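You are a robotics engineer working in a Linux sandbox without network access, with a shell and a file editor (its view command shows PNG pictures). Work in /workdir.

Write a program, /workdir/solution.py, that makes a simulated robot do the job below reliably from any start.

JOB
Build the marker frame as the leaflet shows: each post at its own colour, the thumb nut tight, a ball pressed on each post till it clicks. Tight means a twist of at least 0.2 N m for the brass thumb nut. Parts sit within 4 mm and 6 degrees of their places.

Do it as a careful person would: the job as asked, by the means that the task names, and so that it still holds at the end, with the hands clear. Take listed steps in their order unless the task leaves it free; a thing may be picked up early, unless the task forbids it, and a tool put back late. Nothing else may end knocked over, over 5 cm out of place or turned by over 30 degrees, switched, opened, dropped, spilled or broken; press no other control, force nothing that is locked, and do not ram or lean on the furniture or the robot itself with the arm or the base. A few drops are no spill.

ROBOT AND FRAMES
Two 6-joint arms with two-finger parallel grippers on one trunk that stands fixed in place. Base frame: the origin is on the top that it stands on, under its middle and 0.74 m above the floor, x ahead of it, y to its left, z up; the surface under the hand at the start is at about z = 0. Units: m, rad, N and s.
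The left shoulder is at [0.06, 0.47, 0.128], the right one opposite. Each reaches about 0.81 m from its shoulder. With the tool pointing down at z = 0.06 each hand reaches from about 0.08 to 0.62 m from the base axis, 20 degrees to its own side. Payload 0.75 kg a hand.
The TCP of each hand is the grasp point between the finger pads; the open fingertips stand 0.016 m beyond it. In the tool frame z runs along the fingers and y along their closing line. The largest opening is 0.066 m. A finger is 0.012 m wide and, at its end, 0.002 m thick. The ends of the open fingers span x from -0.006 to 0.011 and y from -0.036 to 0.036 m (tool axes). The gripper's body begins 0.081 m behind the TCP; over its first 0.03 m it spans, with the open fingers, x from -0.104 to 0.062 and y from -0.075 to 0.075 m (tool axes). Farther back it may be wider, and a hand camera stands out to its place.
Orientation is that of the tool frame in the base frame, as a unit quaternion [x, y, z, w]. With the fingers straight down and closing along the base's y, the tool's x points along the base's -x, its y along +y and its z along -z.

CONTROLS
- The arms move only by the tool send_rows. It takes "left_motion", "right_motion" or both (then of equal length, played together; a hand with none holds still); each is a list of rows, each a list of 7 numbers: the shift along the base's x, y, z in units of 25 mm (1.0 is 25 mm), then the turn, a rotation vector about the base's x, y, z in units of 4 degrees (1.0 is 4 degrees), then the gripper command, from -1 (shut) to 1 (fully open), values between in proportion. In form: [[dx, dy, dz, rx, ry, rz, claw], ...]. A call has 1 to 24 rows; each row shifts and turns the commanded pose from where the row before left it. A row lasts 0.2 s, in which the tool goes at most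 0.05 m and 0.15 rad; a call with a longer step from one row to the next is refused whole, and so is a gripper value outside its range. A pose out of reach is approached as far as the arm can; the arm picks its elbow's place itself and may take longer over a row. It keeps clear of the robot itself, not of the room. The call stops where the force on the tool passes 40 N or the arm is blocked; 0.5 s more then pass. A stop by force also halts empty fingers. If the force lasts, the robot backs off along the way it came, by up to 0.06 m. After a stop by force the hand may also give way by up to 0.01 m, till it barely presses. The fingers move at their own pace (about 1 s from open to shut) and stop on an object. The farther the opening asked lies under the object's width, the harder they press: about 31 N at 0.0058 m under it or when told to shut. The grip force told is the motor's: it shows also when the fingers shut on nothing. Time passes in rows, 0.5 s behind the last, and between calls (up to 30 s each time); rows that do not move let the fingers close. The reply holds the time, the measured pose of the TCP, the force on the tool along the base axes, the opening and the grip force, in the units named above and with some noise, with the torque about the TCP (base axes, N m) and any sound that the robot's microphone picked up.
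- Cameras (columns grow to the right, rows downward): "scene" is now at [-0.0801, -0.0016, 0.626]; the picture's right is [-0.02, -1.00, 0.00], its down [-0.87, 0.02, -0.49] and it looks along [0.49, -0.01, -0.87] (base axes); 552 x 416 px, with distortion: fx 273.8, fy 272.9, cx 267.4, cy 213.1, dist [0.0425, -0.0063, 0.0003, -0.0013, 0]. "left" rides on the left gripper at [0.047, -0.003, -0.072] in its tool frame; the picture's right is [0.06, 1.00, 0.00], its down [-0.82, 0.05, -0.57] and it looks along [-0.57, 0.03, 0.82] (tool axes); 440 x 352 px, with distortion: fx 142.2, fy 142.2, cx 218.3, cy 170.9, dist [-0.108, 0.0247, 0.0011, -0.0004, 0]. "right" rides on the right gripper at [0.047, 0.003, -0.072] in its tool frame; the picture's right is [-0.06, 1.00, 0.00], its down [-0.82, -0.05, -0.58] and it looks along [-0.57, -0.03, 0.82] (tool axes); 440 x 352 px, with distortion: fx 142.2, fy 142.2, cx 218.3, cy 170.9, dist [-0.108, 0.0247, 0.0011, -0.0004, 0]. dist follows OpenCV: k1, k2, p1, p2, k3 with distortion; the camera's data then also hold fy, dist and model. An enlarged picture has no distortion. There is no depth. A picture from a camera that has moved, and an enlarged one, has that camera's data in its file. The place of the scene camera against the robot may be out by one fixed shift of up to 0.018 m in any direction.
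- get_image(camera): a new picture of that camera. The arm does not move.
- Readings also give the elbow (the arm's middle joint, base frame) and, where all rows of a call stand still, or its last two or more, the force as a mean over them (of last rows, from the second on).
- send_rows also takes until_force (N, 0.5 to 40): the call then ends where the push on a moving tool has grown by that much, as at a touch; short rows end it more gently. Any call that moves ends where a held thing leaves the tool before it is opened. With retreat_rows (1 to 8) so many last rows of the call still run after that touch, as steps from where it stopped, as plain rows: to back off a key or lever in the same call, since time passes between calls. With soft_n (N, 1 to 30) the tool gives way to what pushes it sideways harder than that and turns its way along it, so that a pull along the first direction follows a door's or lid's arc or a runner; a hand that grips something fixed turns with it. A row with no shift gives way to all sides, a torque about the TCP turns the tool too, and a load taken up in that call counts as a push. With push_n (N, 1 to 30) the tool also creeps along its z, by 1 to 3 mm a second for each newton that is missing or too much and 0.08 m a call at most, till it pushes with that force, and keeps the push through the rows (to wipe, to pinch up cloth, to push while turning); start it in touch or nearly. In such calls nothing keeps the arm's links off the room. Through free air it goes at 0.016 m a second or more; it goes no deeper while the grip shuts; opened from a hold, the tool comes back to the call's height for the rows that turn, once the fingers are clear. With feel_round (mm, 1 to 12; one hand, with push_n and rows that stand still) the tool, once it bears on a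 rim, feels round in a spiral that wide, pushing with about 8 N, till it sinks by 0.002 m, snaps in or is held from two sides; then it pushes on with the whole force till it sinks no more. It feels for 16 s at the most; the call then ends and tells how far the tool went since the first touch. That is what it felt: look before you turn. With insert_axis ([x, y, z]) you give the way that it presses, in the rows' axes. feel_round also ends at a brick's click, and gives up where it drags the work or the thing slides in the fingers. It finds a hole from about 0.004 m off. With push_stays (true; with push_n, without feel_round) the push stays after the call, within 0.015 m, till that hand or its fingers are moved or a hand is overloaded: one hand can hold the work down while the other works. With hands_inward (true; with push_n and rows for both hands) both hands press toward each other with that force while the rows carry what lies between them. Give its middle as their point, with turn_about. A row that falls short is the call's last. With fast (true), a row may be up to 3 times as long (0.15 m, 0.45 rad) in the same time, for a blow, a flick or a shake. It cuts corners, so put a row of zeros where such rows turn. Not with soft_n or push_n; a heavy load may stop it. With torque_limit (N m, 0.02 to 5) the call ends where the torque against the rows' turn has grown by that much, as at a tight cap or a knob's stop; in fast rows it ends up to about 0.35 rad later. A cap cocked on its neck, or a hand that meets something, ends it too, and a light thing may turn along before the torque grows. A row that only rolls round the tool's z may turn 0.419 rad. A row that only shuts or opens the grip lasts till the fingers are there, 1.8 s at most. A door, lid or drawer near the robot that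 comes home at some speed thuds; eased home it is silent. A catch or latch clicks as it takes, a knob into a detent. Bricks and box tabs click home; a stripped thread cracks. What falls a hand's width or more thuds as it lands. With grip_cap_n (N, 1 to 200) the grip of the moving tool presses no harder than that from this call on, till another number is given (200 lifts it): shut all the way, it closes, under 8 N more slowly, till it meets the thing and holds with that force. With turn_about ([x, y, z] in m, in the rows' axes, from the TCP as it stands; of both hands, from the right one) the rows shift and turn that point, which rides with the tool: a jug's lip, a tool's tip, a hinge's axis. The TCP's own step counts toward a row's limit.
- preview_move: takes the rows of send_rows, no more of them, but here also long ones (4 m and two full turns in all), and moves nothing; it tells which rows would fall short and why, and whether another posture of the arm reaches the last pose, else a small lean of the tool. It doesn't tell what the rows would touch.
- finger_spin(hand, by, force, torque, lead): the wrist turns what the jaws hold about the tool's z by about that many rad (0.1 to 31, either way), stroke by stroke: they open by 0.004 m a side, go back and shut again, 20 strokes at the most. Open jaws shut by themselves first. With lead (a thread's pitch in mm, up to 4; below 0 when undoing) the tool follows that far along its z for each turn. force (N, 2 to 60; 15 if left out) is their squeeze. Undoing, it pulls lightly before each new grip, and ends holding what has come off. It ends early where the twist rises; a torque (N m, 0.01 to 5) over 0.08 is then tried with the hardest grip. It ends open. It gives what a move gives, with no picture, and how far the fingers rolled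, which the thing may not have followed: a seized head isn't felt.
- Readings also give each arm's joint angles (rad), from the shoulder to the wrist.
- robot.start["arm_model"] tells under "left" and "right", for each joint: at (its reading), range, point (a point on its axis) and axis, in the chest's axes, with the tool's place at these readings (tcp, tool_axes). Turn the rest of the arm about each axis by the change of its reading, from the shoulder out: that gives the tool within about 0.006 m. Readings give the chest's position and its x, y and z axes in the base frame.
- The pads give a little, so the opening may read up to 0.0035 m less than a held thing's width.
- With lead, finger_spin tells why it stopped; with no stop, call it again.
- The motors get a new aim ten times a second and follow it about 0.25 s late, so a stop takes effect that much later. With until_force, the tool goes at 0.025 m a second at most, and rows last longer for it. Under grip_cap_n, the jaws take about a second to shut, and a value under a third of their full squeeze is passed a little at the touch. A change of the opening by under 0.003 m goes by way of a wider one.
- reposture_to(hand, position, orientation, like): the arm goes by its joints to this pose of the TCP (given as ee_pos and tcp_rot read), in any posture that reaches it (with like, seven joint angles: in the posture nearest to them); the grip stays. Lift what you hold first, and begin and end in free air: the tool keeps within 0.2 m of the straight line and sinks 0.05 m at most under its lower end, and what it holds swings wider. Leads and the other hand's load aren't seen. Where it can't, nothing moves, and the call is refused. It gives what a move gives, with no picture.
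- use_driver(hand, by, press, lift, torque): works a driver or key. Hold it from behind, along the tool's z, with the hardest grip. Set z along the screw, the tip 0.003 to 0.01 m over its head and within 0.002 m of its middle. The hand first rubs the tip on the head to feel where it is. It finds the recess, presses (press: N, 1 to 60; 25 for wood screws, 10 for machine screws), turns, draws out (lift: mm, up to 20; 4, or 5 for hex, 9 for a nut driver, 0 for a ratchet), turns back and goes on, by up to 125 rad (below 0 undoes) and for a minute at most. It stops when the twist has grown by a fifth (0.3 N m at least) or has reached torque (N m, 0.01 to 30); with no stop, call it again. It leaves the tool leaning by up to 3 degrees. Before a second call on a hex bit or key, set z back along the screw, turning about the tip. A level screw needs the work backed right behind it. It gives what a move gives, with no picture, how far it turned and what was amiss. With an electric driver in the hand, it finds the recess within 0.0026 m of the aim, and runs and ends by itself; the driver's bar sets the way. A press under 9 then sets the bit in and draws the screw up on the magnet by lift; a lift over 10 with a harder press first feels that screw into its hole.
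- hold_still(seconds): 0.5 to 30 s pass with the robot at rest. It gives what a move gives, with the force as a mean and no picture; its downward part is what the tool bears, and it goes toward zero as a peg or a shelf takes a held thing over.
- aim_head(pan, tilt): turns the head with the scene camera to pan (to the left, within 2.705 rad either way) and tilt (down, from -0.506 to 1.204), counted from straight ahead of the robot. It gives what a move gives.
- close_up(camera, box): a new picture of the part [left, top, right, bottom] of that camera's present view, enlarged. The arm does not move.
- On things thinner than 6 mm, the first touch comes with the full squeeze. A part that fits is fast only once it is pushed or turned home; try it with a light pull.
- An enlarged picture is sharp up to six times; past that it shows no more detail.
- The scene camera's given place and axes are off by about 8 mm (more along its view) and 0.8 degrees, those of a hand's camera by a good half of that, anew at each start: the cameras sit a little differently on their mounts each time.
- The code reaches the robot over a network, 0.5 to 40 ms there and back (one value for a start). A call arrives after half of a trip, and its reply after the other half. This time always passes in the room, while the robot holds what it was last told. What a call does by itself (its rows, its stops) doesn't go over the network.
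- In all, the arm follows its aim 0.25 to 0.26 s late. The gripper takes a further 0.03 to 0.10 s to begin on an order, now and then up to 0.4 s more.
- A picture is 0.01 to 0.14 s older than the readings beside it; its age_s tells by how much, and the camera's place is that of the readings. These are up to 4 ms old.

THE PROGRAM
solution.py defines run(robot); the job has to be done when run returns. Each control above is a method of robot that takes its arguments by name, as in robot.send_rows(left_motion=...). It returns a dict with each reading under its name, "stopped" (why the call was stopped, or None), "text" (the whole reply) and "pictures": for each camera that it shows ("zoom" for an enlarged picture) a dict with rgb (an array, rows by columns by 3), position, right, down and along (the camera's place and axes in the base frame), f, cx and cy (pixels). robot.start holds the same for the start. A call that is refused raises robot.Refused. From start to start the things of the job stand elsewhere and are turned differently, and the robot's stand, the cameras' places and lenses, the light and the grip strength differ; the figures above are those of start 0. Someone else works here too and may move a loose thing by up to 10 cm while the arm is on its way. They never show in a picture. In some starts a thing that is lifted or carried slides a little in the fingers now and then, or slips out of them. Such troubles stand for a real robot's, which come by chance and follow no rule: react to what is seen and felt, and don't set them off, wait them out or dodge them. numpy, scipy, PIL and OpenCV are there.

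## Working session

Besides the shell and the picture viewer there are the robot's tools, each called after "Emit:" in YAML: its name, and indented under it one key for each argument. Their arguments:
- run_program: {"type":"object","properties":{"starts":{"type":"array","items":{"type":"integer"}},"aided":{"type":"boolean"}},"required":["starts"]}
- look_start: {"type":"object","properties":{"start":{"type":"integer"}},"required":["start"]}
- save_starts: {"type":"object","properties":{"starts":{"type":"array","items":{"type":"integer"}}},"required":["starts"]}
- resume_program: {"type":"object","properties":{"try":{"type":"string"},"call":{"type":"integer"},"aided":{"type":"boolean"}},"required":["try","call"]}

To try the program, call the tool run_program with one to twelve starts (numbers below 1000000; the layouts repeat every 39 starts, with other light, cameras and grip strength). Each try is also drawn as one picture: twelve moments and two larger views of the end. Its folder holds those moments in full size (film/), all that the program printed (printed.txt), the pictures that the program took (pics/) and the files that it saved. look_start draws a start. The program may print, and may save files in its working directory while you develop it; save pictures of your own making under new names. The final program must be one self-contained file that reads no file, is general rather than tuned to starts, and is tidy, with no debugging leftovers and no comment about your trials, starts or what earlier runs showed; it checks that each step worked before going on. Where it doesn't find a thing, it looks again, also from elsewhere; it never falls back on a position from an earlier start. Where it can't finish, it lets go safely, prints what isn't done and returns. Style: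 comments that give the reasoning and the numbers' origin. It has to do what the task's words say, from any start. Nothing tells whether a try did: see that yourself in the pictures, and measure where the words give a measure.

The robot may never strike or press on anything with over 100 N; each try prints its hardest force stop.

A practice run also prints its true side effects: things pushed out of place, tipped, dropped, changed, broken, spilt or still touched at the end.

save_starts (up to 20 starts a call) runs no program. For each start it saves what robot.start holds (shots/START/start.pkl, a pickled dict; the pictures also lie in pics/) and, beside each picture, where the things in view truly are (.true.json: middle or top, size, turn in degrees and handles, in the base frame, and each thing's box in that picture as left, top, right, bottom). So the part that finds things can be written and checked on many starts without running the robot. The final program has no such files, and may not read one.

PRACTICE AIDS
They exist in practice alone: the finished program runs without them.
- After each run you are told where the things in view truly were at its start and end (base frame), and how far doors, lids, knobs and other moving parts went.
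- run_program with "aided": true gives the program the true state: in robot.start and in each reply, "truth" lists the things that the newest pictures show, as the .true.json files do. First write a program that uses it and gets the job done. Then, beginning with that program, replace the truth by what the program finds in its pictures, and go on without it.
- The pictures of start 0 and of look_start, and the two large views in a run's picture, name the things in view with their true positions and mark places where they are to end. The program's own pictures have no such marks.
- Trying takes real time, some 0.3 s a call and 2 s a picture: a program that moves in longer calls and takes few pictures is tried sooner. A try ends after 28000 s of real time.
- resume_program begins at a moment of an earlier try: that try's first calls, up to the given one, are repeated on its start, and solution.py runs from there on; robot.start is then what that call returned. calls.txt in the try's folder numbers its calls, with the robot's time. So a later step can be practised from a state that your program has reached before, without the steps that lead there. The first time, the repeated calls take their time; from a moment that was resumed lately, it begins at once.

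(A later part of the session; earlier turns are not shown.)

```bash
        tool = frame @ inv(held.frame)
        cost = strain(arm, tool) + strain(arm, shifted(tool, 30 * MM * EZ))
        if cost < best[0] and not (on_table and relief.roomy[relief.cells(filled(held.at(frame), 0))].any()):
            best = cheapest([best, (cost + relief.crowding(apply(tool, hand)), frame)])
    return best


def awkwardness(held):
    """A cost for seating a part that is held so; infinite where it cannot be done."""
    lean = np.arctan2(-held.axis[0], -held.axis[2])
    # The nut has to turn about the wrist's axis, and the camera has to see a ball's stem.
    if held.kind == "nut" and abs(lean) > 5 * DEG or held.kind == "ball" and lean < 0:
        return np.inf
    return 4 * (lean - GRIPS[held.kind].lean * DEG) ** 2


def setting_down(move, angle, spot, relief):
    """The Move continued to where the thing rests on the table, at a tilt in degrees."""
    thing = move.held.at(pointing_down(spot, 0) @ move.held.frame)
    axis = np.cos(angle * DEG) * EZ + np.sin(angle * DEG) * unit(thing.axis * [1, 1, 0])
    thing = thing.at(turned(thing.frame, swing(thing.axis, axis), spot)).resting(spot)
    cost, rest = placement(move.arm, move.held, thing.frame, relief, on_table=True)
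    return move._replace(cost=move.cost + cost, rest=rest)


def steady_tilts(kind):
    """The tilts at which a part can be left on the table; a post would topple if stood up."""
    return RESTS[kind][kind in POST_LENGTHS:2]


class Planner:
    """Finds the first Move on a part's way to its seat.

    Where no arm can take it there at once, it is set down on the way: within
    the other arm's reach, or turned by the quarter turn that a wrist can lean.
    """

    def __init__(self, arms, relief, failed):
        self.arms, self.relief, self.failed = arms, relief, failed

    @functools.cached_property
    def spots(self):
        """Well spaced free places on the table, roomy ones that both arms reach first."""
        ground, spots = Relief.ground(), []
        room = cv2.distanceTransform(np.uint8(self.relief.bare <= 0), cv2.DIST_L2, 5) * Relief.CELL
        far = np.max([norm((ground - arm.shoulder)[..., :2]) for arm in self.arms], axis=0)
        rank = np.where((room > 28 * MM) & (ground[..., 0] > 0.06), far - 4 * np.minimum(room, 0.05), np.inf)
        while len(spots) < 14 and rank.min() < np.inf:
            spots.append(ground[np.unravel_index(rank.argmin(), rank.shape)])
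            rank[norm(ground - spots[-1]) < 0.07] = np.inf
        return spots

    def route(self, thing, seat, stops, bound=np.inf):
        """The cheapest way with at most so many stops, if it costs under `bound`."""
        moves = [move for arm in self.arms for move in grasps(arm, thing, self.relief, self.failed)]
        best = Move(bound)
        for move in moves:
            if (cost := move.cost + awkwardness(move.held)) < best.cost:
                cost += placement(move.arm, move.held, seat, self.relief)[0]
                best = cheapest([best, move._replace(cost=cost)])
        # Every stop has to leave the thing upright, or at least more so.
        angles = [angle for angle in steady_tilts(thing.kind)
                  if stops and (angle == steady_tilts(thing.kind)[0] or angle < tilt(thing.frame) / DEG - 15)]
        for angle, spot in itertools.product(angles, self.spots if angles else []):
            way = cheapest((setting_down(move, angle, spot, self.relief)
                            for move in moves if move.cost + REGRASP < best.cost), NO_MOVE)
            if (cost := way.cost + REGRASP) < best.cost:
                rest = self.route(thing.at(way.rest), seat, stops - 1, best.cost - cost - 1)
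                if rest.arm:
                    best = way._replace(cost=cost + rest.cost)
        return best


'''
open(p,'w').write(s)
sub('src/b_models.py','''RACK_TOP, RACK_HOLES, TRAY_TOP, TRAY_PINS = 18, 14, 10, 6
''','''RACK_TOP, RACK_HOLES, TRAY_TOP = 18, 14, 10

# A part's width across the jaws and the spots in its frame at which it may be
# pinched (mm), and the hand's lean that gives the camera the best sight of it.
Grip = collections.namedtuple("Grip", "width spots lean")
GRIPS = {"level": Grip(24, [(0, 0, 14), (0, 0, 9)], 10),
         "ball": Grip(25, [(0, 0, 0)], 20),
         "nut": Grip(26, [(0, 0, 9), (0, 0, 6)], 0),
         "bar": Grip(24, [(19, 0, 8)], 5),  # at its centre of weight
         **{paint: Grip(10, [(0, 0, 32)], 10) for paint in POST_LENGTHS}}
''')
p='src/f_calibration.py'
s=open(p).read(); a=s.index('def find_mount'); b=s.index('def viewpoints')
s=s[:a]+'''def finger_shot(arm):
    arm.camera.frame = arm.told_mount
    view = close_up(arm.robot, arm.side, arm.camera, CUBE * [25, 52, 20] * MM, 1.0)
    view.frame = arm.told_mount
    return view


def find_mount(arm, shots):
    """Where the camera sits on the hand, from how it sees the fingertips.

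    In the mean of shots from several poses the fingers stand out from any background.
    """
    view, hand = copy.copy(shots[0]), fingers(arm.width)
    view.rgb = np.mean([shot.rgb for shot in shots], axis=0)
    for reach, step in ((18, 2), (3, 0.75)):
        _, hand = seek(view, hand, reach, step, axes=view.frame[:3, :3].T)
    fit = Fit([view], hand, doubts(1.5, 1.5, 0.4, 0.4))
    if fit.support < 0.7:
        raise Setback(f"the {arm.side} camera does not make out its fingers")
    return inv(fit.thing.frame) @ arm.told_mount


'''+s[b:]
s=s.replace('''    for reach, aside, height, spin in ((np.clip(far - 0.2, 0.22, 0.4), 0, 0.26, 0),
                                       (far, 0.09, 0.2, 50), (far, -0.09, 0.2, -50),
                                       (far - 0.04, 0, 0.19, 0)):''','''    for reach, aside, height, spin in ((far - 0.04, 0, 0.19, 0),
                                       (far, 0.09, 0.2, 50), (far, -0.09, 0.2, -50),
                                       (np.clip(far - 0.2, 0.22, 0.4), 0, 0.26, 0)):''')
s=s.replace('''    plate lies flat on the table, which ties down the heights and the tilts.
''','''    plate lies flat on the table, which ties down the heights and the tilts.
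    Returns the plate's pose, and by how much each sighting still misses it.
''')
s=s.replace("nudged(plate.frame, np.r_[shift, 0, 0, 0, spin])","nudged(plate, np.r_[shift, 0, 0, 0, spin])")
s=s.replace('''        misses = [gap(frame, arm.forward(joints + arm.offsets) @ arm.mount @ seen)
                  for arm, joints, seen in sightings]
        return np.r_[state, np.ravel(misses / doubts(0.5, 0.5, 0.2, 0.15))], frame
''','''        misses = np.array([gap(frame, arm.forward(joints + arm.offsets) @ arm.mount @ seen)
                           for arm, joints, seen in sightings])
        return np.r_[state, np.ravel(misses / doubts(0.5, 0.5, 0.2, 0.15))], frame, norm(misses[:, :3])
''').replace("    return plate.at(misfit(state)[1])","    return misfit(state)[1:]")
open(p,'w').write(s)
sub('src/a_geometry.py','import functools','import copy\nimport functools')
p='src/g_survey.py'
sub(p,'locate(self.view, guesses, reach, 3, doubt, known)','locate([self.view], guesses, reach, 3, doubt, known)')
s=open(p).read(); a=s.index('    def explain(')
s=s[:a]+'''    def explain(self, blob, kinds, floors, known):
        """The best fit to a patch among all the ways that those kinds of part can rest."""
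        reach = min(0.6 * norm(blob - blob.mean(0)).max() / self.per_mm, 30)
        fits = [locate([self.view], [self.grounded(thing, blob.mean(0), floors) for thing in rests(kind)],
                       reach, 2, doubts(2, 1, 3, 6), known, favour=UPRIGHT) for kind in kinds]
        return max(fits, key=lambda fit: fit.merit)

    def grounded(self, thing, pixel, floors):
        """The thing with its middle on a pixel's ray, resting on the highest floor that is there."""
        middle = apply(thing.frame, thing.solids[0].centre)
        for floor in sorted(floors, key=lambda floor: -floor.top):
            racked = floor.kind == "rack" and thing.kind in POST_LENGTHS and not tilt(thing.frame)
            spot = self.view.at_height(pixel, floor.top - racked * RACK_HOLES * MM + middle[2])
            if floor.hit(spot + EZ, -EZ[None])[0] < np.inf:
                return thing.at(shifted(thing.frame, spot - middle))
        return thing.at(shifted(thing.frame, self.view.at_height(pixel, middle[2]) - middle))


class Table:
    """All that is known of the things on the table."""

    def __init__(self, body):
        self.body, self.plate, self.built = body, None, []
        self.boards, self.loose = [], []
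        self.clutter = np.zeros(Relief.SHAPE, np.float32)

    def site(self, but=None):
        """The plate with all that is built on it, as one thing."""
        added = [Offset(solid, step.seat)
                 for step in self.built if step is not but for solid in SOLIDS[step.kind]]
        return Thing("plate", SOLIDS["plate"] + added, self.plate)

    def seated(self, step):
        return part(step.kind, self.plate @ pose(step.seat))

    def things(self, but=None):
        site = [] if self.plate is None else [self.site()]
        return [thing for thing in site + self.boards + self.loose + self.body if thing is not but]

    def relief(self, but=None):
        return Relief(self.things(but), self.clutter)

    def update(self, view):
        """Takes in the head's view: checks what was known, and finds what was not."""
        survey, doubt = Survey(view), doubts(3, 0.5, 0.2, 2)
        fit = Fit([view], self.site().at(flat(self.plate)), doubt)
        site = fit.thing if fit.support > 0.5 else survey.by_marks(fit.thing, [], 42, doubt)
        if not site:
            raise Setback("the plate is not to be seen")
        self.plate, self.boards = flat(site.frame), list(survey.boards())
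        self.loose = [thing for thing in self.loose if
                      locate([view], [thing], 4, 2, doubts(1.5, 1, 2, 2), self.things(thing)).support > 0.55]
        self.discover(survey)
        self.clutter = survey.clutter(self.things())

    def discover(self, survey):
        if not any(known.kind == "bar" for known in self.loose + self.built):
            bar = survey.by_marks(part("bar", pose()), self.things(), 24, doubts(4, 8, 6, 3))
            self.loose += [bar] if bar else []
        deck = Thing("deck", SOLIDS["plate"][:1], self.plate)
        self.loose += survey.parts(self.things(), [deck, *self.boards])


'''
s=s.replace('''class Survey:''','''def rests(kind):
    """A part in all the ways that it can rest at the origin, upright first."""
    return [part(kind, pose(turn=rot(EZ * yaw) @ rot(EY * angle * DEG))).resting(np.zeros(3))
            for angle in RESTS[kind]
            for yaw in (YAWS[::1 if kind in POST_LENGTHS else 2] if angle % 180 else [0])]


class Survey:''').replace('''on the table


def within''','''on the table
UPRIGHT = 0.1  # parts mostly stand upright: another way must fit better by this share


def within''')
open(p,'w').write(s)
E
cat > src/h_job.py <<'E'
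# -------------------------------------------------------------------- the job

HOVER = 20 * MM  # the height from which a hand takes its first close look
STROKE = 2.7  # the wrist rolls between this angle either way, 0.4 rad short of its limits
TRIES = 8  # for each step


class Job:
    def __init__(self, robot):
        self.arms = [Arm(robot, side) for side in ("left", "right")]
        self.head, self.pan = Head(robot), robot.start["head pan, tilt"][0]
        self.table = Table(robot_body([arm.shoulder for arm in self.arms]))
        self.steps = leaflet()
        self.calibrated = self.tight = False
        self.shots = {arm: [finger_shot(arm)] for arm in self.arms}
        self.failed = []  # tool poses of grasps that went wrong

    # Getting one's bearings.

    def park(self):
        relief = self.table.relief()
        for arm in self.arms:
            park(arm, relief)

    def face_plate(self, pans):
        """Turns the head till it sees the plate, and returns the plate's pose in its camera."""
        for pan in pans:
            self.head.aim(pan)
            view = self.head.look()
            site = Survey(view).by_marks(self.table.site(), [], 30, doubts(4, 12, 2, 2))
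            if site:
                self.head.gains = self.head.gains * white_balance(view, site)
                return inv(view.frame) @ site.frame
        raise Setback("the plate is not to be seen")

    def calibrate(self):
        """Brings both arms and all three cameras into one frame, with the plate as the gauge."""
        table, camera = self.table, None
        seen = self.face_plate([self.pan, self.pan + 0.6, self.pan - 0.6])
        camera = self.head.camera
        table.plate = guess = flat(camera.frame @ seen)
        camera.frame = table.plate @ inv(seen)
        table.loose = []
        table.update(self.head.look())
        relief, sightings, mounts = table.relief(), [], {}
        for arm in self.arms:
            arm.offsets, arm.mount = np.zeros(6), arm.told_mount
            mounts[arm] = arm.mount
            for tool in viewpoints(arm, table.plate[:3, 3] + 30 * MM * EZ):
                travel(arm, tool, relief)
                if sighting := self.sight_plate(arm):
                    sightings.append(sighting)
                    table.plate, _ = calibrate(sightings, mounts, guess)
                self.shots[arm].append(finger_shot(arm))
            park(arm, relief)
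            mounts[arm] = find_mount(arm, self.shots[arm] + [finger_shot(arm)])
        table.plate, misses = calibrate(sightings, mounts, guess) if sightings else (guess, [])
        agreed = [sighting[0] for sighting, miss in zip(sightings, misses) if miss < 3 * MM]
        camera.frame, table.loose = table.plate @ inv(seen), []
        unmoved = Fit([self.head.look()], table.site(), doubts(0.3, 0.3, 0.1, 0.1)).support > 0.5
        if not unmoved or min(map(agreed.count, self.arms)) < 3:
            raise Setback("the cameras disagree on where the plate is")
        self.calibrated = True

    def sight_plate(self, arm):
        """A sighting for calibrate(); the arm may yet be off by several degrees."""
        site = self.table.site()
        views = arm.look(site.bounds(20))
        guesses = [site.at(nudged(site.frame, doubts(0, depth, 0, spin)))
                   for depth in (0, -20, 20) for spin in (0, -4, 4)]
        fit = locate(views, guesses, 56, 4, doubts(4, 12, 3, 3))
        fit = Fit(views, fit.thing, doubts(4, 8, 3, 3))
        if fit.support < 0.55:
            return None
        arm.gains = arm.gains * white_balance(views[0], fit.thing) ** 0.5
        return arm, arm.joints, inv(views[0].frame) @ fit.thing.frame

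    def survey(self):
        """Looks the table over. A part that has left its seat has to be put there again."""
        table, view = self.table, self.head.look()
        table.update(view)
        for step in list(table.built):
            spare = (sum(thing.kind == step.kind for thing in table.loose)
                     - sum(other.kind == step.kind for other in self.remaining()))
            if spare > 0 and Fit([view], table.seated(step), doubts(1, 1, 1, 1),
                                 [table.site(but=step)]).support < 0.3:
                table.built.remove(step)

    def search(self, kind):
        """Looks from above with the hands' cameras, for what the head cannot see."""
        table, relief = self.table, self.table.relief()
        for arm in self.arms:
            for reach, turn in itertools.product((0.28, 0.42), (0.2, -0.35, -0.8, -1.1)):
                waist = turn * np.sign(arm.shoulder[1])
                spot = arm.shoulder * [1, 1, 0] + reach * heading(waist)
                tool = pointing_down(spot + 0.24 * EZ, waist, -30 * DEG)  # the camera looks down
                if strain(arm, tool) + relief.crowding(apply(tool, hand_cloud(WIDE))) < np.inf:
                    arm.jaws = WIDE
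                    travel(arm, tool, relief)
                    table.discover(Survey(*arm.look(spot + CUBE * [0.15, 0.15, 0])))
                    if any(thing.kind == kind for thing in table.loose):
                        return park(arm, relief)
            park(arm, relief)
        raise Setback(f"no {kind} is to be found")

    # Handling a part.

    def plan(self, step):
        table = self.table
        if not any(thing.kind == step.kind for thing in table.loose):
            self.search(step.kind)
        planners = {thing: Planner(self.arms, table.relief(but=thing), self.failed)
                    for thing in table.loose if thing.kind == step.kind}
        best = NO_MOVE
        for stops in range(4):
            if best.cost > (REGRASP + 4) * stops:
                for thing, planner in planners.items():
                    best = cheapest([best, planner.route(thing, table.seated(step).frame, stops, best.cost)])
        if not best.arm:
            raise Setback(f"no {step.kind} lies so that a hand can bring it to its place")
        return best

    def take(self, move):
        arm, thing, table = move.arm, move.thing, self.table
        width, others = GRIPS[thing.kind].width * MM, table.things(but=thing)
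        grasp = thing.frame @ inv(move.held.frame)
        arm.jaws = width + JAW_ROOM
        depth = thing.top - apply(grasp, hand_cloud(arm.jaws))[:, 2].min()
        self.failed.append(grasp)
        travel(arm, shifted(grasp, EZ * (depth + HOVER)), table.relief())

        table.loose.remove(thing)
        views = arm.look(thing.bounds(18))
        under = apply(thing.frame, thing.solids[0].centre) * [1, 1, 0] + thing.corners[:, 2].min() * EZ
        guesses = [thing] + [other.resting(under) for other in rests(thing.kind)
                             if thing.kind in ("level", "nut", "ball")]
        fit = locate(views, guesses, 14, 2, doubts(3, 5, 3, 3), others, favour=UPRIGHT)
        if fit.support < 0.5:
            raise Setback(f"the {thing.kind} is not where it was seen")
        table.loose.append(fit.thing)
        if norm(swing(thing.axis, fit.thing.axis)) > 12 * DEG or norm(fit.thing.place - thing.place) > 10 * MM:
            self.failed.pop()
            raise Setback(f"the {thing.kind} lies otherwise than it seemed from afar")

        def grasp():
            return thing.toward(fit.thing.frame).frame @ inv(move.held.frame)
        arm.home_in(shifted(grasp(), EZ * max(depth - 30 * MM, 8 * MM)), 1.5)
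        fit = Fit(arm.look(fit.thing.bounds(12)) + views, fit.thing, doubts(2, 2, 2, 2), others)
        if fit.support < 0.5:
            raise Setback(f"the {thing.kind} has moved")
        arm.home_in(grasp(), 1)
        held = fit.thing.at(inv(arm.tool) @ fit.thing.frame)
        arm.grip(0)
        table.loose.pop()
        if abs(arm.width + 1.5 * MM - width) > 3.5 * MM:  # the pads give by up to 3.5 mm
            raise Setback(f"the fingers shut to {arm.width / MM:.0f} mm, which is not the {thing.kind}")
        arm.held = centred(held)
        arm.glide(shifted(arm.tool, EZ * 28 * MM), pace=6)
        self.check_hold(arm, arm.look(arm.load.bounds(10)), 0)
        self.failed.pop()

    def check_hold(self, arm, views, caution):
        """Sees whether the part has slid between the pads, or swung about them.

        Edges behind it can pass for its own, so a change counts only if it
        fits better by the share `caution`.
        """
        tool, load = arm.tool, arm.load
        guesses = [load.at(turned(load.frame, tool[:3, 1] * angle * DEG, apply(tool, PAD)))
                   for angle in sorted(range(-30, 31, 5), key=abs)]
        same = Fit(views, load, doubts(0.1, 0.1, 0.2, 0.2))
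        fit = locate(views, guesses, 7.5, 1.5, doubts(1, 1, 3, 2), axes=tool[:3, ::2].T, favour=0.05)
        if fit.support > 0.5 and fit.merit > same.merit + caution * same.count:
            arm.held = load.at(inv(tool) @ fit.thing.frame)
        elif same.support < 0.35:
            raise Setback(f"the {load.kind} is not to be made out in the fingers")

    def release(self, arm):
        arm.held = None
        arm.grip(arm.width + JAW_ROOM)
        arm.glide(raised(arm, arm.tool, arm.tool[2, 3] + 25 * MM), pace=6)

    def set_down(self, arm, rest):
        """Leaves the held part on the table, turned as `rest` has it."""
        def tool():
            return arm.load.toward(rest).frame @ inv(arm.held.frame)
        travel(arm, shifted(rest, EZ * HOVER) @ inv(arm.held.frame), self.table.relief())
        self.check_hold(arm, arm.look(arm.load.bounds(10)), 0.1)
        sunk = min(apply(tool(), hand_cloud(arm.width))[:, 2].min() - MM, 0)
        arm.home_in(shifted(tool(), EZ * (0.5 * MM - sunk)), 1.2, pace=4)
        self.table.loose.append(arm.load)
        self.release(arm)

    def put_aside(self, arm):
        """Sets down a part that is held badly, to take it up anew."""
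        relief = self.table.relief()
        spots = Planner([arm], relief, []).spots
        angles = (*steady_tilts(arm.held.kind), np.pi / DEG - tilt(arm.held.frame) / DEG)
        for angle in angles:
            move = cheapest((setting_down(Move(0, arm, None, arm.held), angle, spot, relief)
                             for spot in spots), NO_MOVE)
            if move.cost < np.inf:
                return self.set_down(arm, move.rest)
        raise Setback(f"there is no room to set the {arm.held.kind} down")

    # Building.

    def sight_seat(self, arm, step, caution=0.25):
        """Measures the plate, and the held part, from where the hand is now."""
        table, site = self.table, self.table.site(but=step)
        mouth = table.seated(step).place + EZ * step.depth
        held = [arm.load] if arm.held else []
        wide, close = arm.look(site.bounds(), np.vstack([mouth + CUBE * 22 * MM, *(t.bounds(5) for t in held)]))
        if held:
            self.check_hold(arm, [close], caution)
            held = [arm.load]
        fit = locate([wide, close], [site], 6, 2, doubts(2, 2, 1, 1), held or [table.seated(step)])
        if fit.support < 0.45:
            raise Setback("the plate is not where it was seen")
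        table.plate = fit.thing.frame
        return close

    def seat(self, arm, step):
        table, relief = self.table, self.table.relief()

        def tool(height):
            goal = arm.load.toward(table.seated(step).frame).frame
            return goal @ pose(EZ * height) @ inv(arm.held.frame)

        def proud():
            return (arm.load.place - table.seated(step).place)[2]

        _, goal = placement(arm, arm.held, table.seated(step).frame, relief)
        travel(arm, shifted(goal, EZ * (step.depth + HOVER)) @ inv(arm.held.frame), relief)
        for attempt in range(3):
            self.sight_seat(arm, step, 0 if attempt else 0.2)
            arm.home_in(tool(step.depth + 4 * MM), 1.5)
            self.sight_seat(arm, step)
            arm.home_in(tool(step.depth + 2 * MM), 0.8)
            arm.heard = ""
            arm.glide(tool(step.depth - 3 * MM), pace=2)
            if self.drive_home(arm, step, tool, proud):
                break
            arm.glide(tool(step.depth + 12 * MM), pace=5)
        else:
            raise Setback(f"the {step.kind} does not go in")
        self.release(arm)
        self.confirm(arm, step, 7 if step.kind == "nut" else 2)
        table.built.append(step)

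    def drive_home(self, arm, step, tool, proud):
        if step.kind == "nut":
            # It slides down the stud's tip to the thread, 6 mm over the bar, and is started there.
            arm.glide(tool(4 * MM), pace=2)
            arm.roll(-STROKE)
            arm.roll(STROKE, torque_limit=0.12)
            return proud() < 8 * MM
        arm.press(8, rows=10)
        if proud() > min(step.depth / 2, 4 * MM) and "snap" not in arm.heard:
            arm.press(9, feel_round=4)
        for force in (14, 20):
            if step.kind == "ball" and "snap" not in arm.heard and proud() < 4 * MM:
                arm.press(force)
        home = "snap" in arm.heard if step.kind == "ball" else proud() < 2 * MM
        arm.press(1, rows=10)  # lets the arm's springs relax, or it would drop on opening
        return home

    def confirm(self, arm, step, slack):
        """Checks that the part stands in its seat, at most `slack` mm too high."""
        table = self.table
        view = self.sight_seat(arm, step)
        seated = table.seated(step)
        fit = locate([view], [seated], step.depth / MM, 1, doubts(1, 1.5, 2, 1),
                     [table.site(but=step)], axes=[EZ])
        off = (fit.thing.place - seated.place) / MM
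        if fit.support < 0.4 or norm(off[:2]) > 3 or off[2] > slack or tilt(fit.thing.frame) > 6 * DEG:
            table.loose.append(fit.thing)
            raise Setback(f"the {step.kind} does not sit right")

    def tighten(self, step):
        """Runs the nut down stroke by stroke with the wrist, then twists it home."""
        table, opening = self.table, (GRIPS["nut"].width + 10) * MM

        def pinch(arm, roll):
            place = apply(table.seated(step).frame, EZ * 10 * MM + PAD * EZ)
            joints = arm.inverse(standing(place, table.plate[:3, 2]) @ pointing_down((0, 0, 0), 0))
            return arm.forward(np.r_[joints[:5], roll + arm.offsets[5]])

        arm = min(self.arms, key=lambda arm: strain(arm, pinch(arm, 0)))
        arm.jaws = opening
        travel(arm, shifted(pinch(arm, 0), EZ * 35 * MM), table.relief())
        self.sight_seat(arm, step)
        arm.home_in(pinch(arm, 0), 1.5)
        for _ in range(12):  # the thread is 6 turns long, and a stroke 0.86 of one
            arm.roll(-STROKE)
            arm.home_in(pinch(arm, -STROKE), 1)
            arm.grip(0)
            if arm.width < 20 * MM:
                raise Setback("the fingers miss the nut")
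            stopped = arm.roll(STROKE, torque_limit=0.12)
            arm.grip(opening)
            if stopped:
                break
        arm.roll(0)
        arm.home_in(pinch(arm, 0), 1)
        arm.grip(0)
        stopped = arm.roll(1.2, pace=0.05, torque_limit=0.35)
        self.release(arm)
        if "torque" not in str(stopped):
            raise Setback("the nut does not come tight")
        self.confirm(arm, step, 1.5)
        self.tight = True

    def remaining(self):
        return [step for step in self.steps if not any(step is done for done in self.table.built)]

    def advance(self, setbacks):
        """Does the next thing that there is to do."""
        nut = next((step for step in self.table.built if step.kind == "nut"), None)
        if nut and not self.tight:
            return self.tighten(nut)
        step = self.remaining()[0]
        arm = next((arm for arm in self.arms if arm.held), None)
        if arm and (setbacks % 2 == 0 or arm.held.kind != step.kind):
            return self.put_aside(arm)
        if not arm:
            move = self.plan(step)
            self.take(move)
            if move.rest is not None:
                return self.set_down(move.arm, move.rest)
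            arm = move.arm
        seat = self.table.seated(step).frame
        if awkwardness(arm.held) + placement(arm, arm.held, seat, self.table.relief())[0] == np.inf:
            return self.put_aside(arm)
        return self.seat(arm, step)

    def build(self):
        setbacks = collections.Counter()
        for _ in range(120):
            stage = self.calibrated, len(self.table.built), self.tight
            try:
                for arm in self.arms:
                    if not arm.held and arm.jaws < arm.width - 2 * MM:
                        self.release(arm)
                self.park()
                if not self.calibrated:
                    self.calibrate()
                self.survey()
                if not self.remaining() or setbacks[stage] >= TRIES:
                    break
                self.advance(setbacks[stage])
            except Setback as why:
                print(f"Setback: {why}")
                setbacks[stage] += 1
                if setbacks[stage] > TRIES:
                    break


E
cat > src/z_main.py <<'E'
def run(robot):
    job = Job(robot)
    job.build()
    print("Not done:", [step.name for step in job.remaining()])
E
cat > dev/hook.py <<'E'
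import pickle,time,sys,traceback
np.set_printoptions(precision=1,suppress=True,linewidth=200)
U=doubts(1,1,1,1)
NAMES={'bubble level':'level','long red post':'red','marker ball':'ball','brass thumb nut':'nut','cross bar':'bar','medium blue post':'blue','short yellow post':'yellow','marker plate':'plate'}
LOG=open('log.txt','w'); ST={'t':0,'n':0,'calls':0,'depth':0,'truth':None}
def log(*a): print('%4.0f #%d'%(ST['t'],ST['calls']),' '*ST['depth'],*a,file=LOG,flush=True)
def draw(view,things,others=(),scale=2):
    im=cv2.resize(np.uint8(np.clip(view.rgb[:,:,::-1],0,255)),None,fx=scale,fy=scale,interpolation=cv2.INTER_CUBIC)
    for t in things:
        o=Outline(view,t,[x for x in [*things,*others] if x is not t])
        if not len(o.points): continue
        o.search(4); off,w=o.match(np.zeros(len(o.points)),1.0)
        for p,a,b in zip(o.pixels,off,w):
            cv2.circle(im,tuple(np.int32(np.round(((p+.5)*scale-.5)*16))),16,(0,255,0) if b>.08 and abs(a)<1.2 else (255,0,255),-1,cv2.LINE_AA,4)
    return im
def save(tag,im):
    ST['n']+=1; cv2.imwrite('o%03d_%s.jpg'%(ST['n'],tag),im); return 'o%03d'%ST['n']
def brief(t): return '%s%s t%.0f'%(t.kind,np.int32(np.round(t.place*1000)),tilt(t.frame)/DEG)
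def note(fit,views,guess,others,who):
    if who in ('take','check_hold','sight_seat','confirm','sight_plate','find_mount','inspect'):
        log(who,brief(fit.thing),'sup %.2f n %d'%(fit.support,fit.count),gap(guess.frame,guess.toward(fit.thing.frame).frame if guess.kind not in('plate','fingers') else fit.thing.frame)/U,save(who,np.hstack([draw(v,[fit.thing],others,1.5) for v in views])))
_Fit,_locate=Fit,locate
def Fit(views,guess,doubt,others=()):
    f=_Fit(views,guess,doubt,others); who=sys._getframe(1).f_code.co_name
    if who=='check_hold': log('same sup %.2f n %d'%(f.support,f.count))
    else: note(f,views,guess,others,who)
    return f
def locate(views,guesses,reach,step,doubt,others=(),**k):
    f=_locate(views,guesses,reach,step,doubt,others,**k); note(f,views,guesses[0],others,sys._getframe(1).f_code.co_name); return f
class Spy:
    def __init__(s,r): s.r=r; s.start=r.start; s.Refused=r.Refused
    def __getattr__(s,n):
        def f(**k):
            r=getattr(s.r,n)(**k); ST['calls']+=1; ST['t']=r.get('time',ST['t']); ST['truth']=r.get('truth',ST['truth']); ST['last']=r
            extra=[l for l in r['text'].split('\n') if l.startswith(('heard','stopped','felt','feel'))]
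            opt={a:b for a,b in k.items() if not a.endswith('motion') and a!='insert_axis'}
            if n=='send_rows' and (extra or opt):
                h='left' if 'left_motion' in k else 'right'; log(opt,'F',r[h+'_ft_force'],'T',r[h+'_wrist_torque'],'w',r[h+'_gripper_width'],extra)
            elif extra: log(n,extra)
            return r
        return f
def wrap(cls,name,after=None,before=None):
    g=getattr(cls,name)
    def f(self,*a,**k):
        if before: before(self,*a)
        r=g(self,*a,**k)
        if after: after(self,r,*a)
        return r
    setattr(cls,name,f)
def _upd(t,r,view):
    log('survey',' '.join(brief(x) for x in t.things()[:-3]))
    im=draw(view,t.things()[:-3],(),1); m=np.argwhere(im.any(2)); im=im[m[:,0].min():m[:,0].max()]; log(save('survey',im))
wrap(Table,'update',_upd)
def snapshot(j,*a):
    t=j.table; idx=lambda s:[i for i,x in enumerate(j.steps) if x is s][0]
    pickle.dump(dict(start={k:v for k,v in ST['start'].items() if k not in('pictures','truth','text')},cam={s:{k:v for k,v in p.items() if k!='rgb'} for s,p in [*ST['start']['pictures'].items(),('head',j.head.picture)]},head=(j.head.camera.frame,j.head.gains),plate=t.plate,built=[idx(s) for s in t.built],loose=[(x.kind,x.frame) for x in t.loose],tight=j.tight,
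      boards=[(b.kind,b.solids[0].corners,b.frame) for b in t.boards],clutter=np.uint8(t.clutter*500),
      arms=[{**{k:v for k,v in vars(a).items() if k not in('robot','camera','held')},'held':a.held and (a.held.kind,a.held.frame)} for a in j.arms]),open('s%04d.pkl'%ST['calls'],'wb'))
wrap(Job,'advance',None,snapshot)
wrap(Job,'plan',lambda j,m,step:log('PLAN',step.name,m.arm.side,'cost %.1f'%m.cost,brief(m.thing),'lean %.0f'%(np.arctan2(-m.held.axis[0],-m.held.axis[2])/DEG),'via '+brief(m.thing.at(m.rest)) if m.rest is not None else ''))
wrap(Job,'drive_home',lambda j,r,arm,step,*a:log('home',r,gap(arm.load.toward(j.table.seated(step).frame).frame,arm.load.frame)/U),lambda j,arm,step,*a:log('mouth',gap(arm.load.toward(j.table.seated(step).frame).frame,arm.load.frame)/U,arm.upthrust))
wrap(Job,'take',lambda j,r,m:log('held w %.1f'%(m.arm.width*1000),gap(m.held.frame,m.held.toward(m.arm.held.frame).frame)/U))
_calibrate=calibrate
def calibrate(*a):
    r=_calibrate(*a); log('cal',r[1]*1000); return r
wrap(Job,'calibrate',lambda j,r:[log(a.side,a.offsets/DEG,gap(a.told_mount,a.mount)/U,a.gains*100) for a in j.arms])
E
cat > dev/tail_cal.py <<'E'
def run(robot):
    ST['start']=robot.start
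    job=Job(Spy(robot))
    job.park(); job.calibrate()
    v=job.head.look(); cv2.imwrite('pano.png',np.uint8(np.clip(v.rgb[:,:,::-1],0,255))); pickle.dump((v.frame,v.middle),open('pano.pkl','wb'))
    job.table.update(v); snapshot(job)
E
python3 - <<'E'
p='/workdir/src/e_planning.py'; s=open(p).read()
s=s.replace('''def placement(''','''def centred(held):
    """A thing in the tool's frame, as the shut jaws leave it: midway and square between them."""
    spot = apply(held.frame, np.multiply(GRIPS[held.kind].spots[0], MM))
    if held.kind == "bar":
        turn = swing(held.frame[:3, 1], EY * np.sign(held.frame[1, 1]))
    else:
        turn = swing(held.axis, unit(held.axis * [1, 0, 1])) * (held.kind != "ball")
    return held.at(shifted(turned(held.frame, turn, spot), -EY * spot[1]))


def placement(''')
open(p,'w').write(s)
E
cat > dev/mk.sh <<'E'
#!/bin/bash
# usage: mk.sh [tail files]  -> concatenates src into solution.py
cd /workdir
cat src/[a-y]*.py ${@:-src/z_main.py} > solution.py
python3 -c "import ast;ast.parse(open('/workdir/solution.py').read())"
E
cat > dev/s1.py <<'E'
from lib import *
ims=[]
for s in (2,14,19,24):
    S,log=pickle.load(open(f'/workdir/runs/005_start{s}/log.pkl','rb'))
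    h=Head(None); h.picture=loadpic(sorted(glob.glob(f'/workdir/runs/005_start{s}/pics/00[1-9]_scene.png'))[0]); h.camera=View(h.picture)
    h.tiles=lambda:[e[3] for e in log if e[0]=='pic' and e[1]=='tile']
    t0=time.time(); v=h.look(); sv=Survey(v); t1=time.time()
    T=Table(robot_body([np.array([.06,.47,0]),np.array([.06,-.47,0])]))
    P=sv.by_marks(T.site(),[],30,doubts(4,12,2,2)); t=truth(s)[0]
    T.plate=pose([*t['centre'][:2],0],rot(EZ*t['yaw']*DEG)); v.frame=T.plate@inv(P.frame)@v.frame
    t2=time.time(); T.update(v); print(s,t2-t1,time.time()-t2,[(x.kind,int(tilt(x.frame)/DEG)) for x in T.things()])
    im=draw(v,T.things(),(),1); m=np.argwhere(im.any(2)); ims.append(im[m[:,0].min():m[:,0].max()])
cv2.imwrite('../view/a.png',ims[2][:,300:1900])
E
cd dev && python3 s1.py
```

```text
2 0.50933837890625 8.725954532623291 [('plate', 0), ('tray', 0), ('rack', 0), ('bar', 0), ('red', 2), ('red', 2), ('blue', 1), ('blue', 0), ('level', 0), ('yellow', 89), ('nut', 89), ('yellow', 0), ('yellow', 0), ('yellow', 90), ('ball', 0), ('ball', 0), ('ball', 0), ('mast', 0), ('base', 0), ('base', 0)]
14 0.5709600448608398 10.381342887878418 [('plate', 0), ('tray', 0), ('rack', 0), ('bar', 5), ('red', 89), ('red', 2), ('blue', 1), ('blue', 1), ('level', 0), ('nut', 179), ('yellow', 90), ('yellow', 3), ('yellow', 1), ('yellow', 89), ('ball', 71), ('ball', 0), ('ball', 0), ('ball', 3), ('ball', 0), ('ball', 72), ('mast', 0), ('base', 0), ('base', 0)]
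19 0.6633462905883789 14.065717220306396 [('plate', 0), ('tray', 0), ('rack', 0), ('bar', 0), ('red', 2), ('red', 1), ('blue', 1), ('blue', 0), ('level', 178), ('nut', 0), ('yellow', 0), ('yellow', 0), ('ball', 0), ('ball', 0), ('ball', 0), ('mast', 0), ('base', 0), ('base', 0)]
24 0.5359723567962646 7.835201978683472 [('plate', 0), ('tray', 0), ('rack', 0), ('bar', 0), ('red', 89), ('red', 94), ('blue', 0), ('blue', 90), ('level', 0), ('nut', 1), ('yellow', 1), ('ball', 0), ('ball', 0), ('ball', 0), ('ball', 0), ('ball', 0), ('mast', 0), ('base', 0), ('base', 0)]
```

```bash
cd /workdir && dev/mk.sh dev/hook.py dev/tail_cal.py
```

```text
(no output)
```

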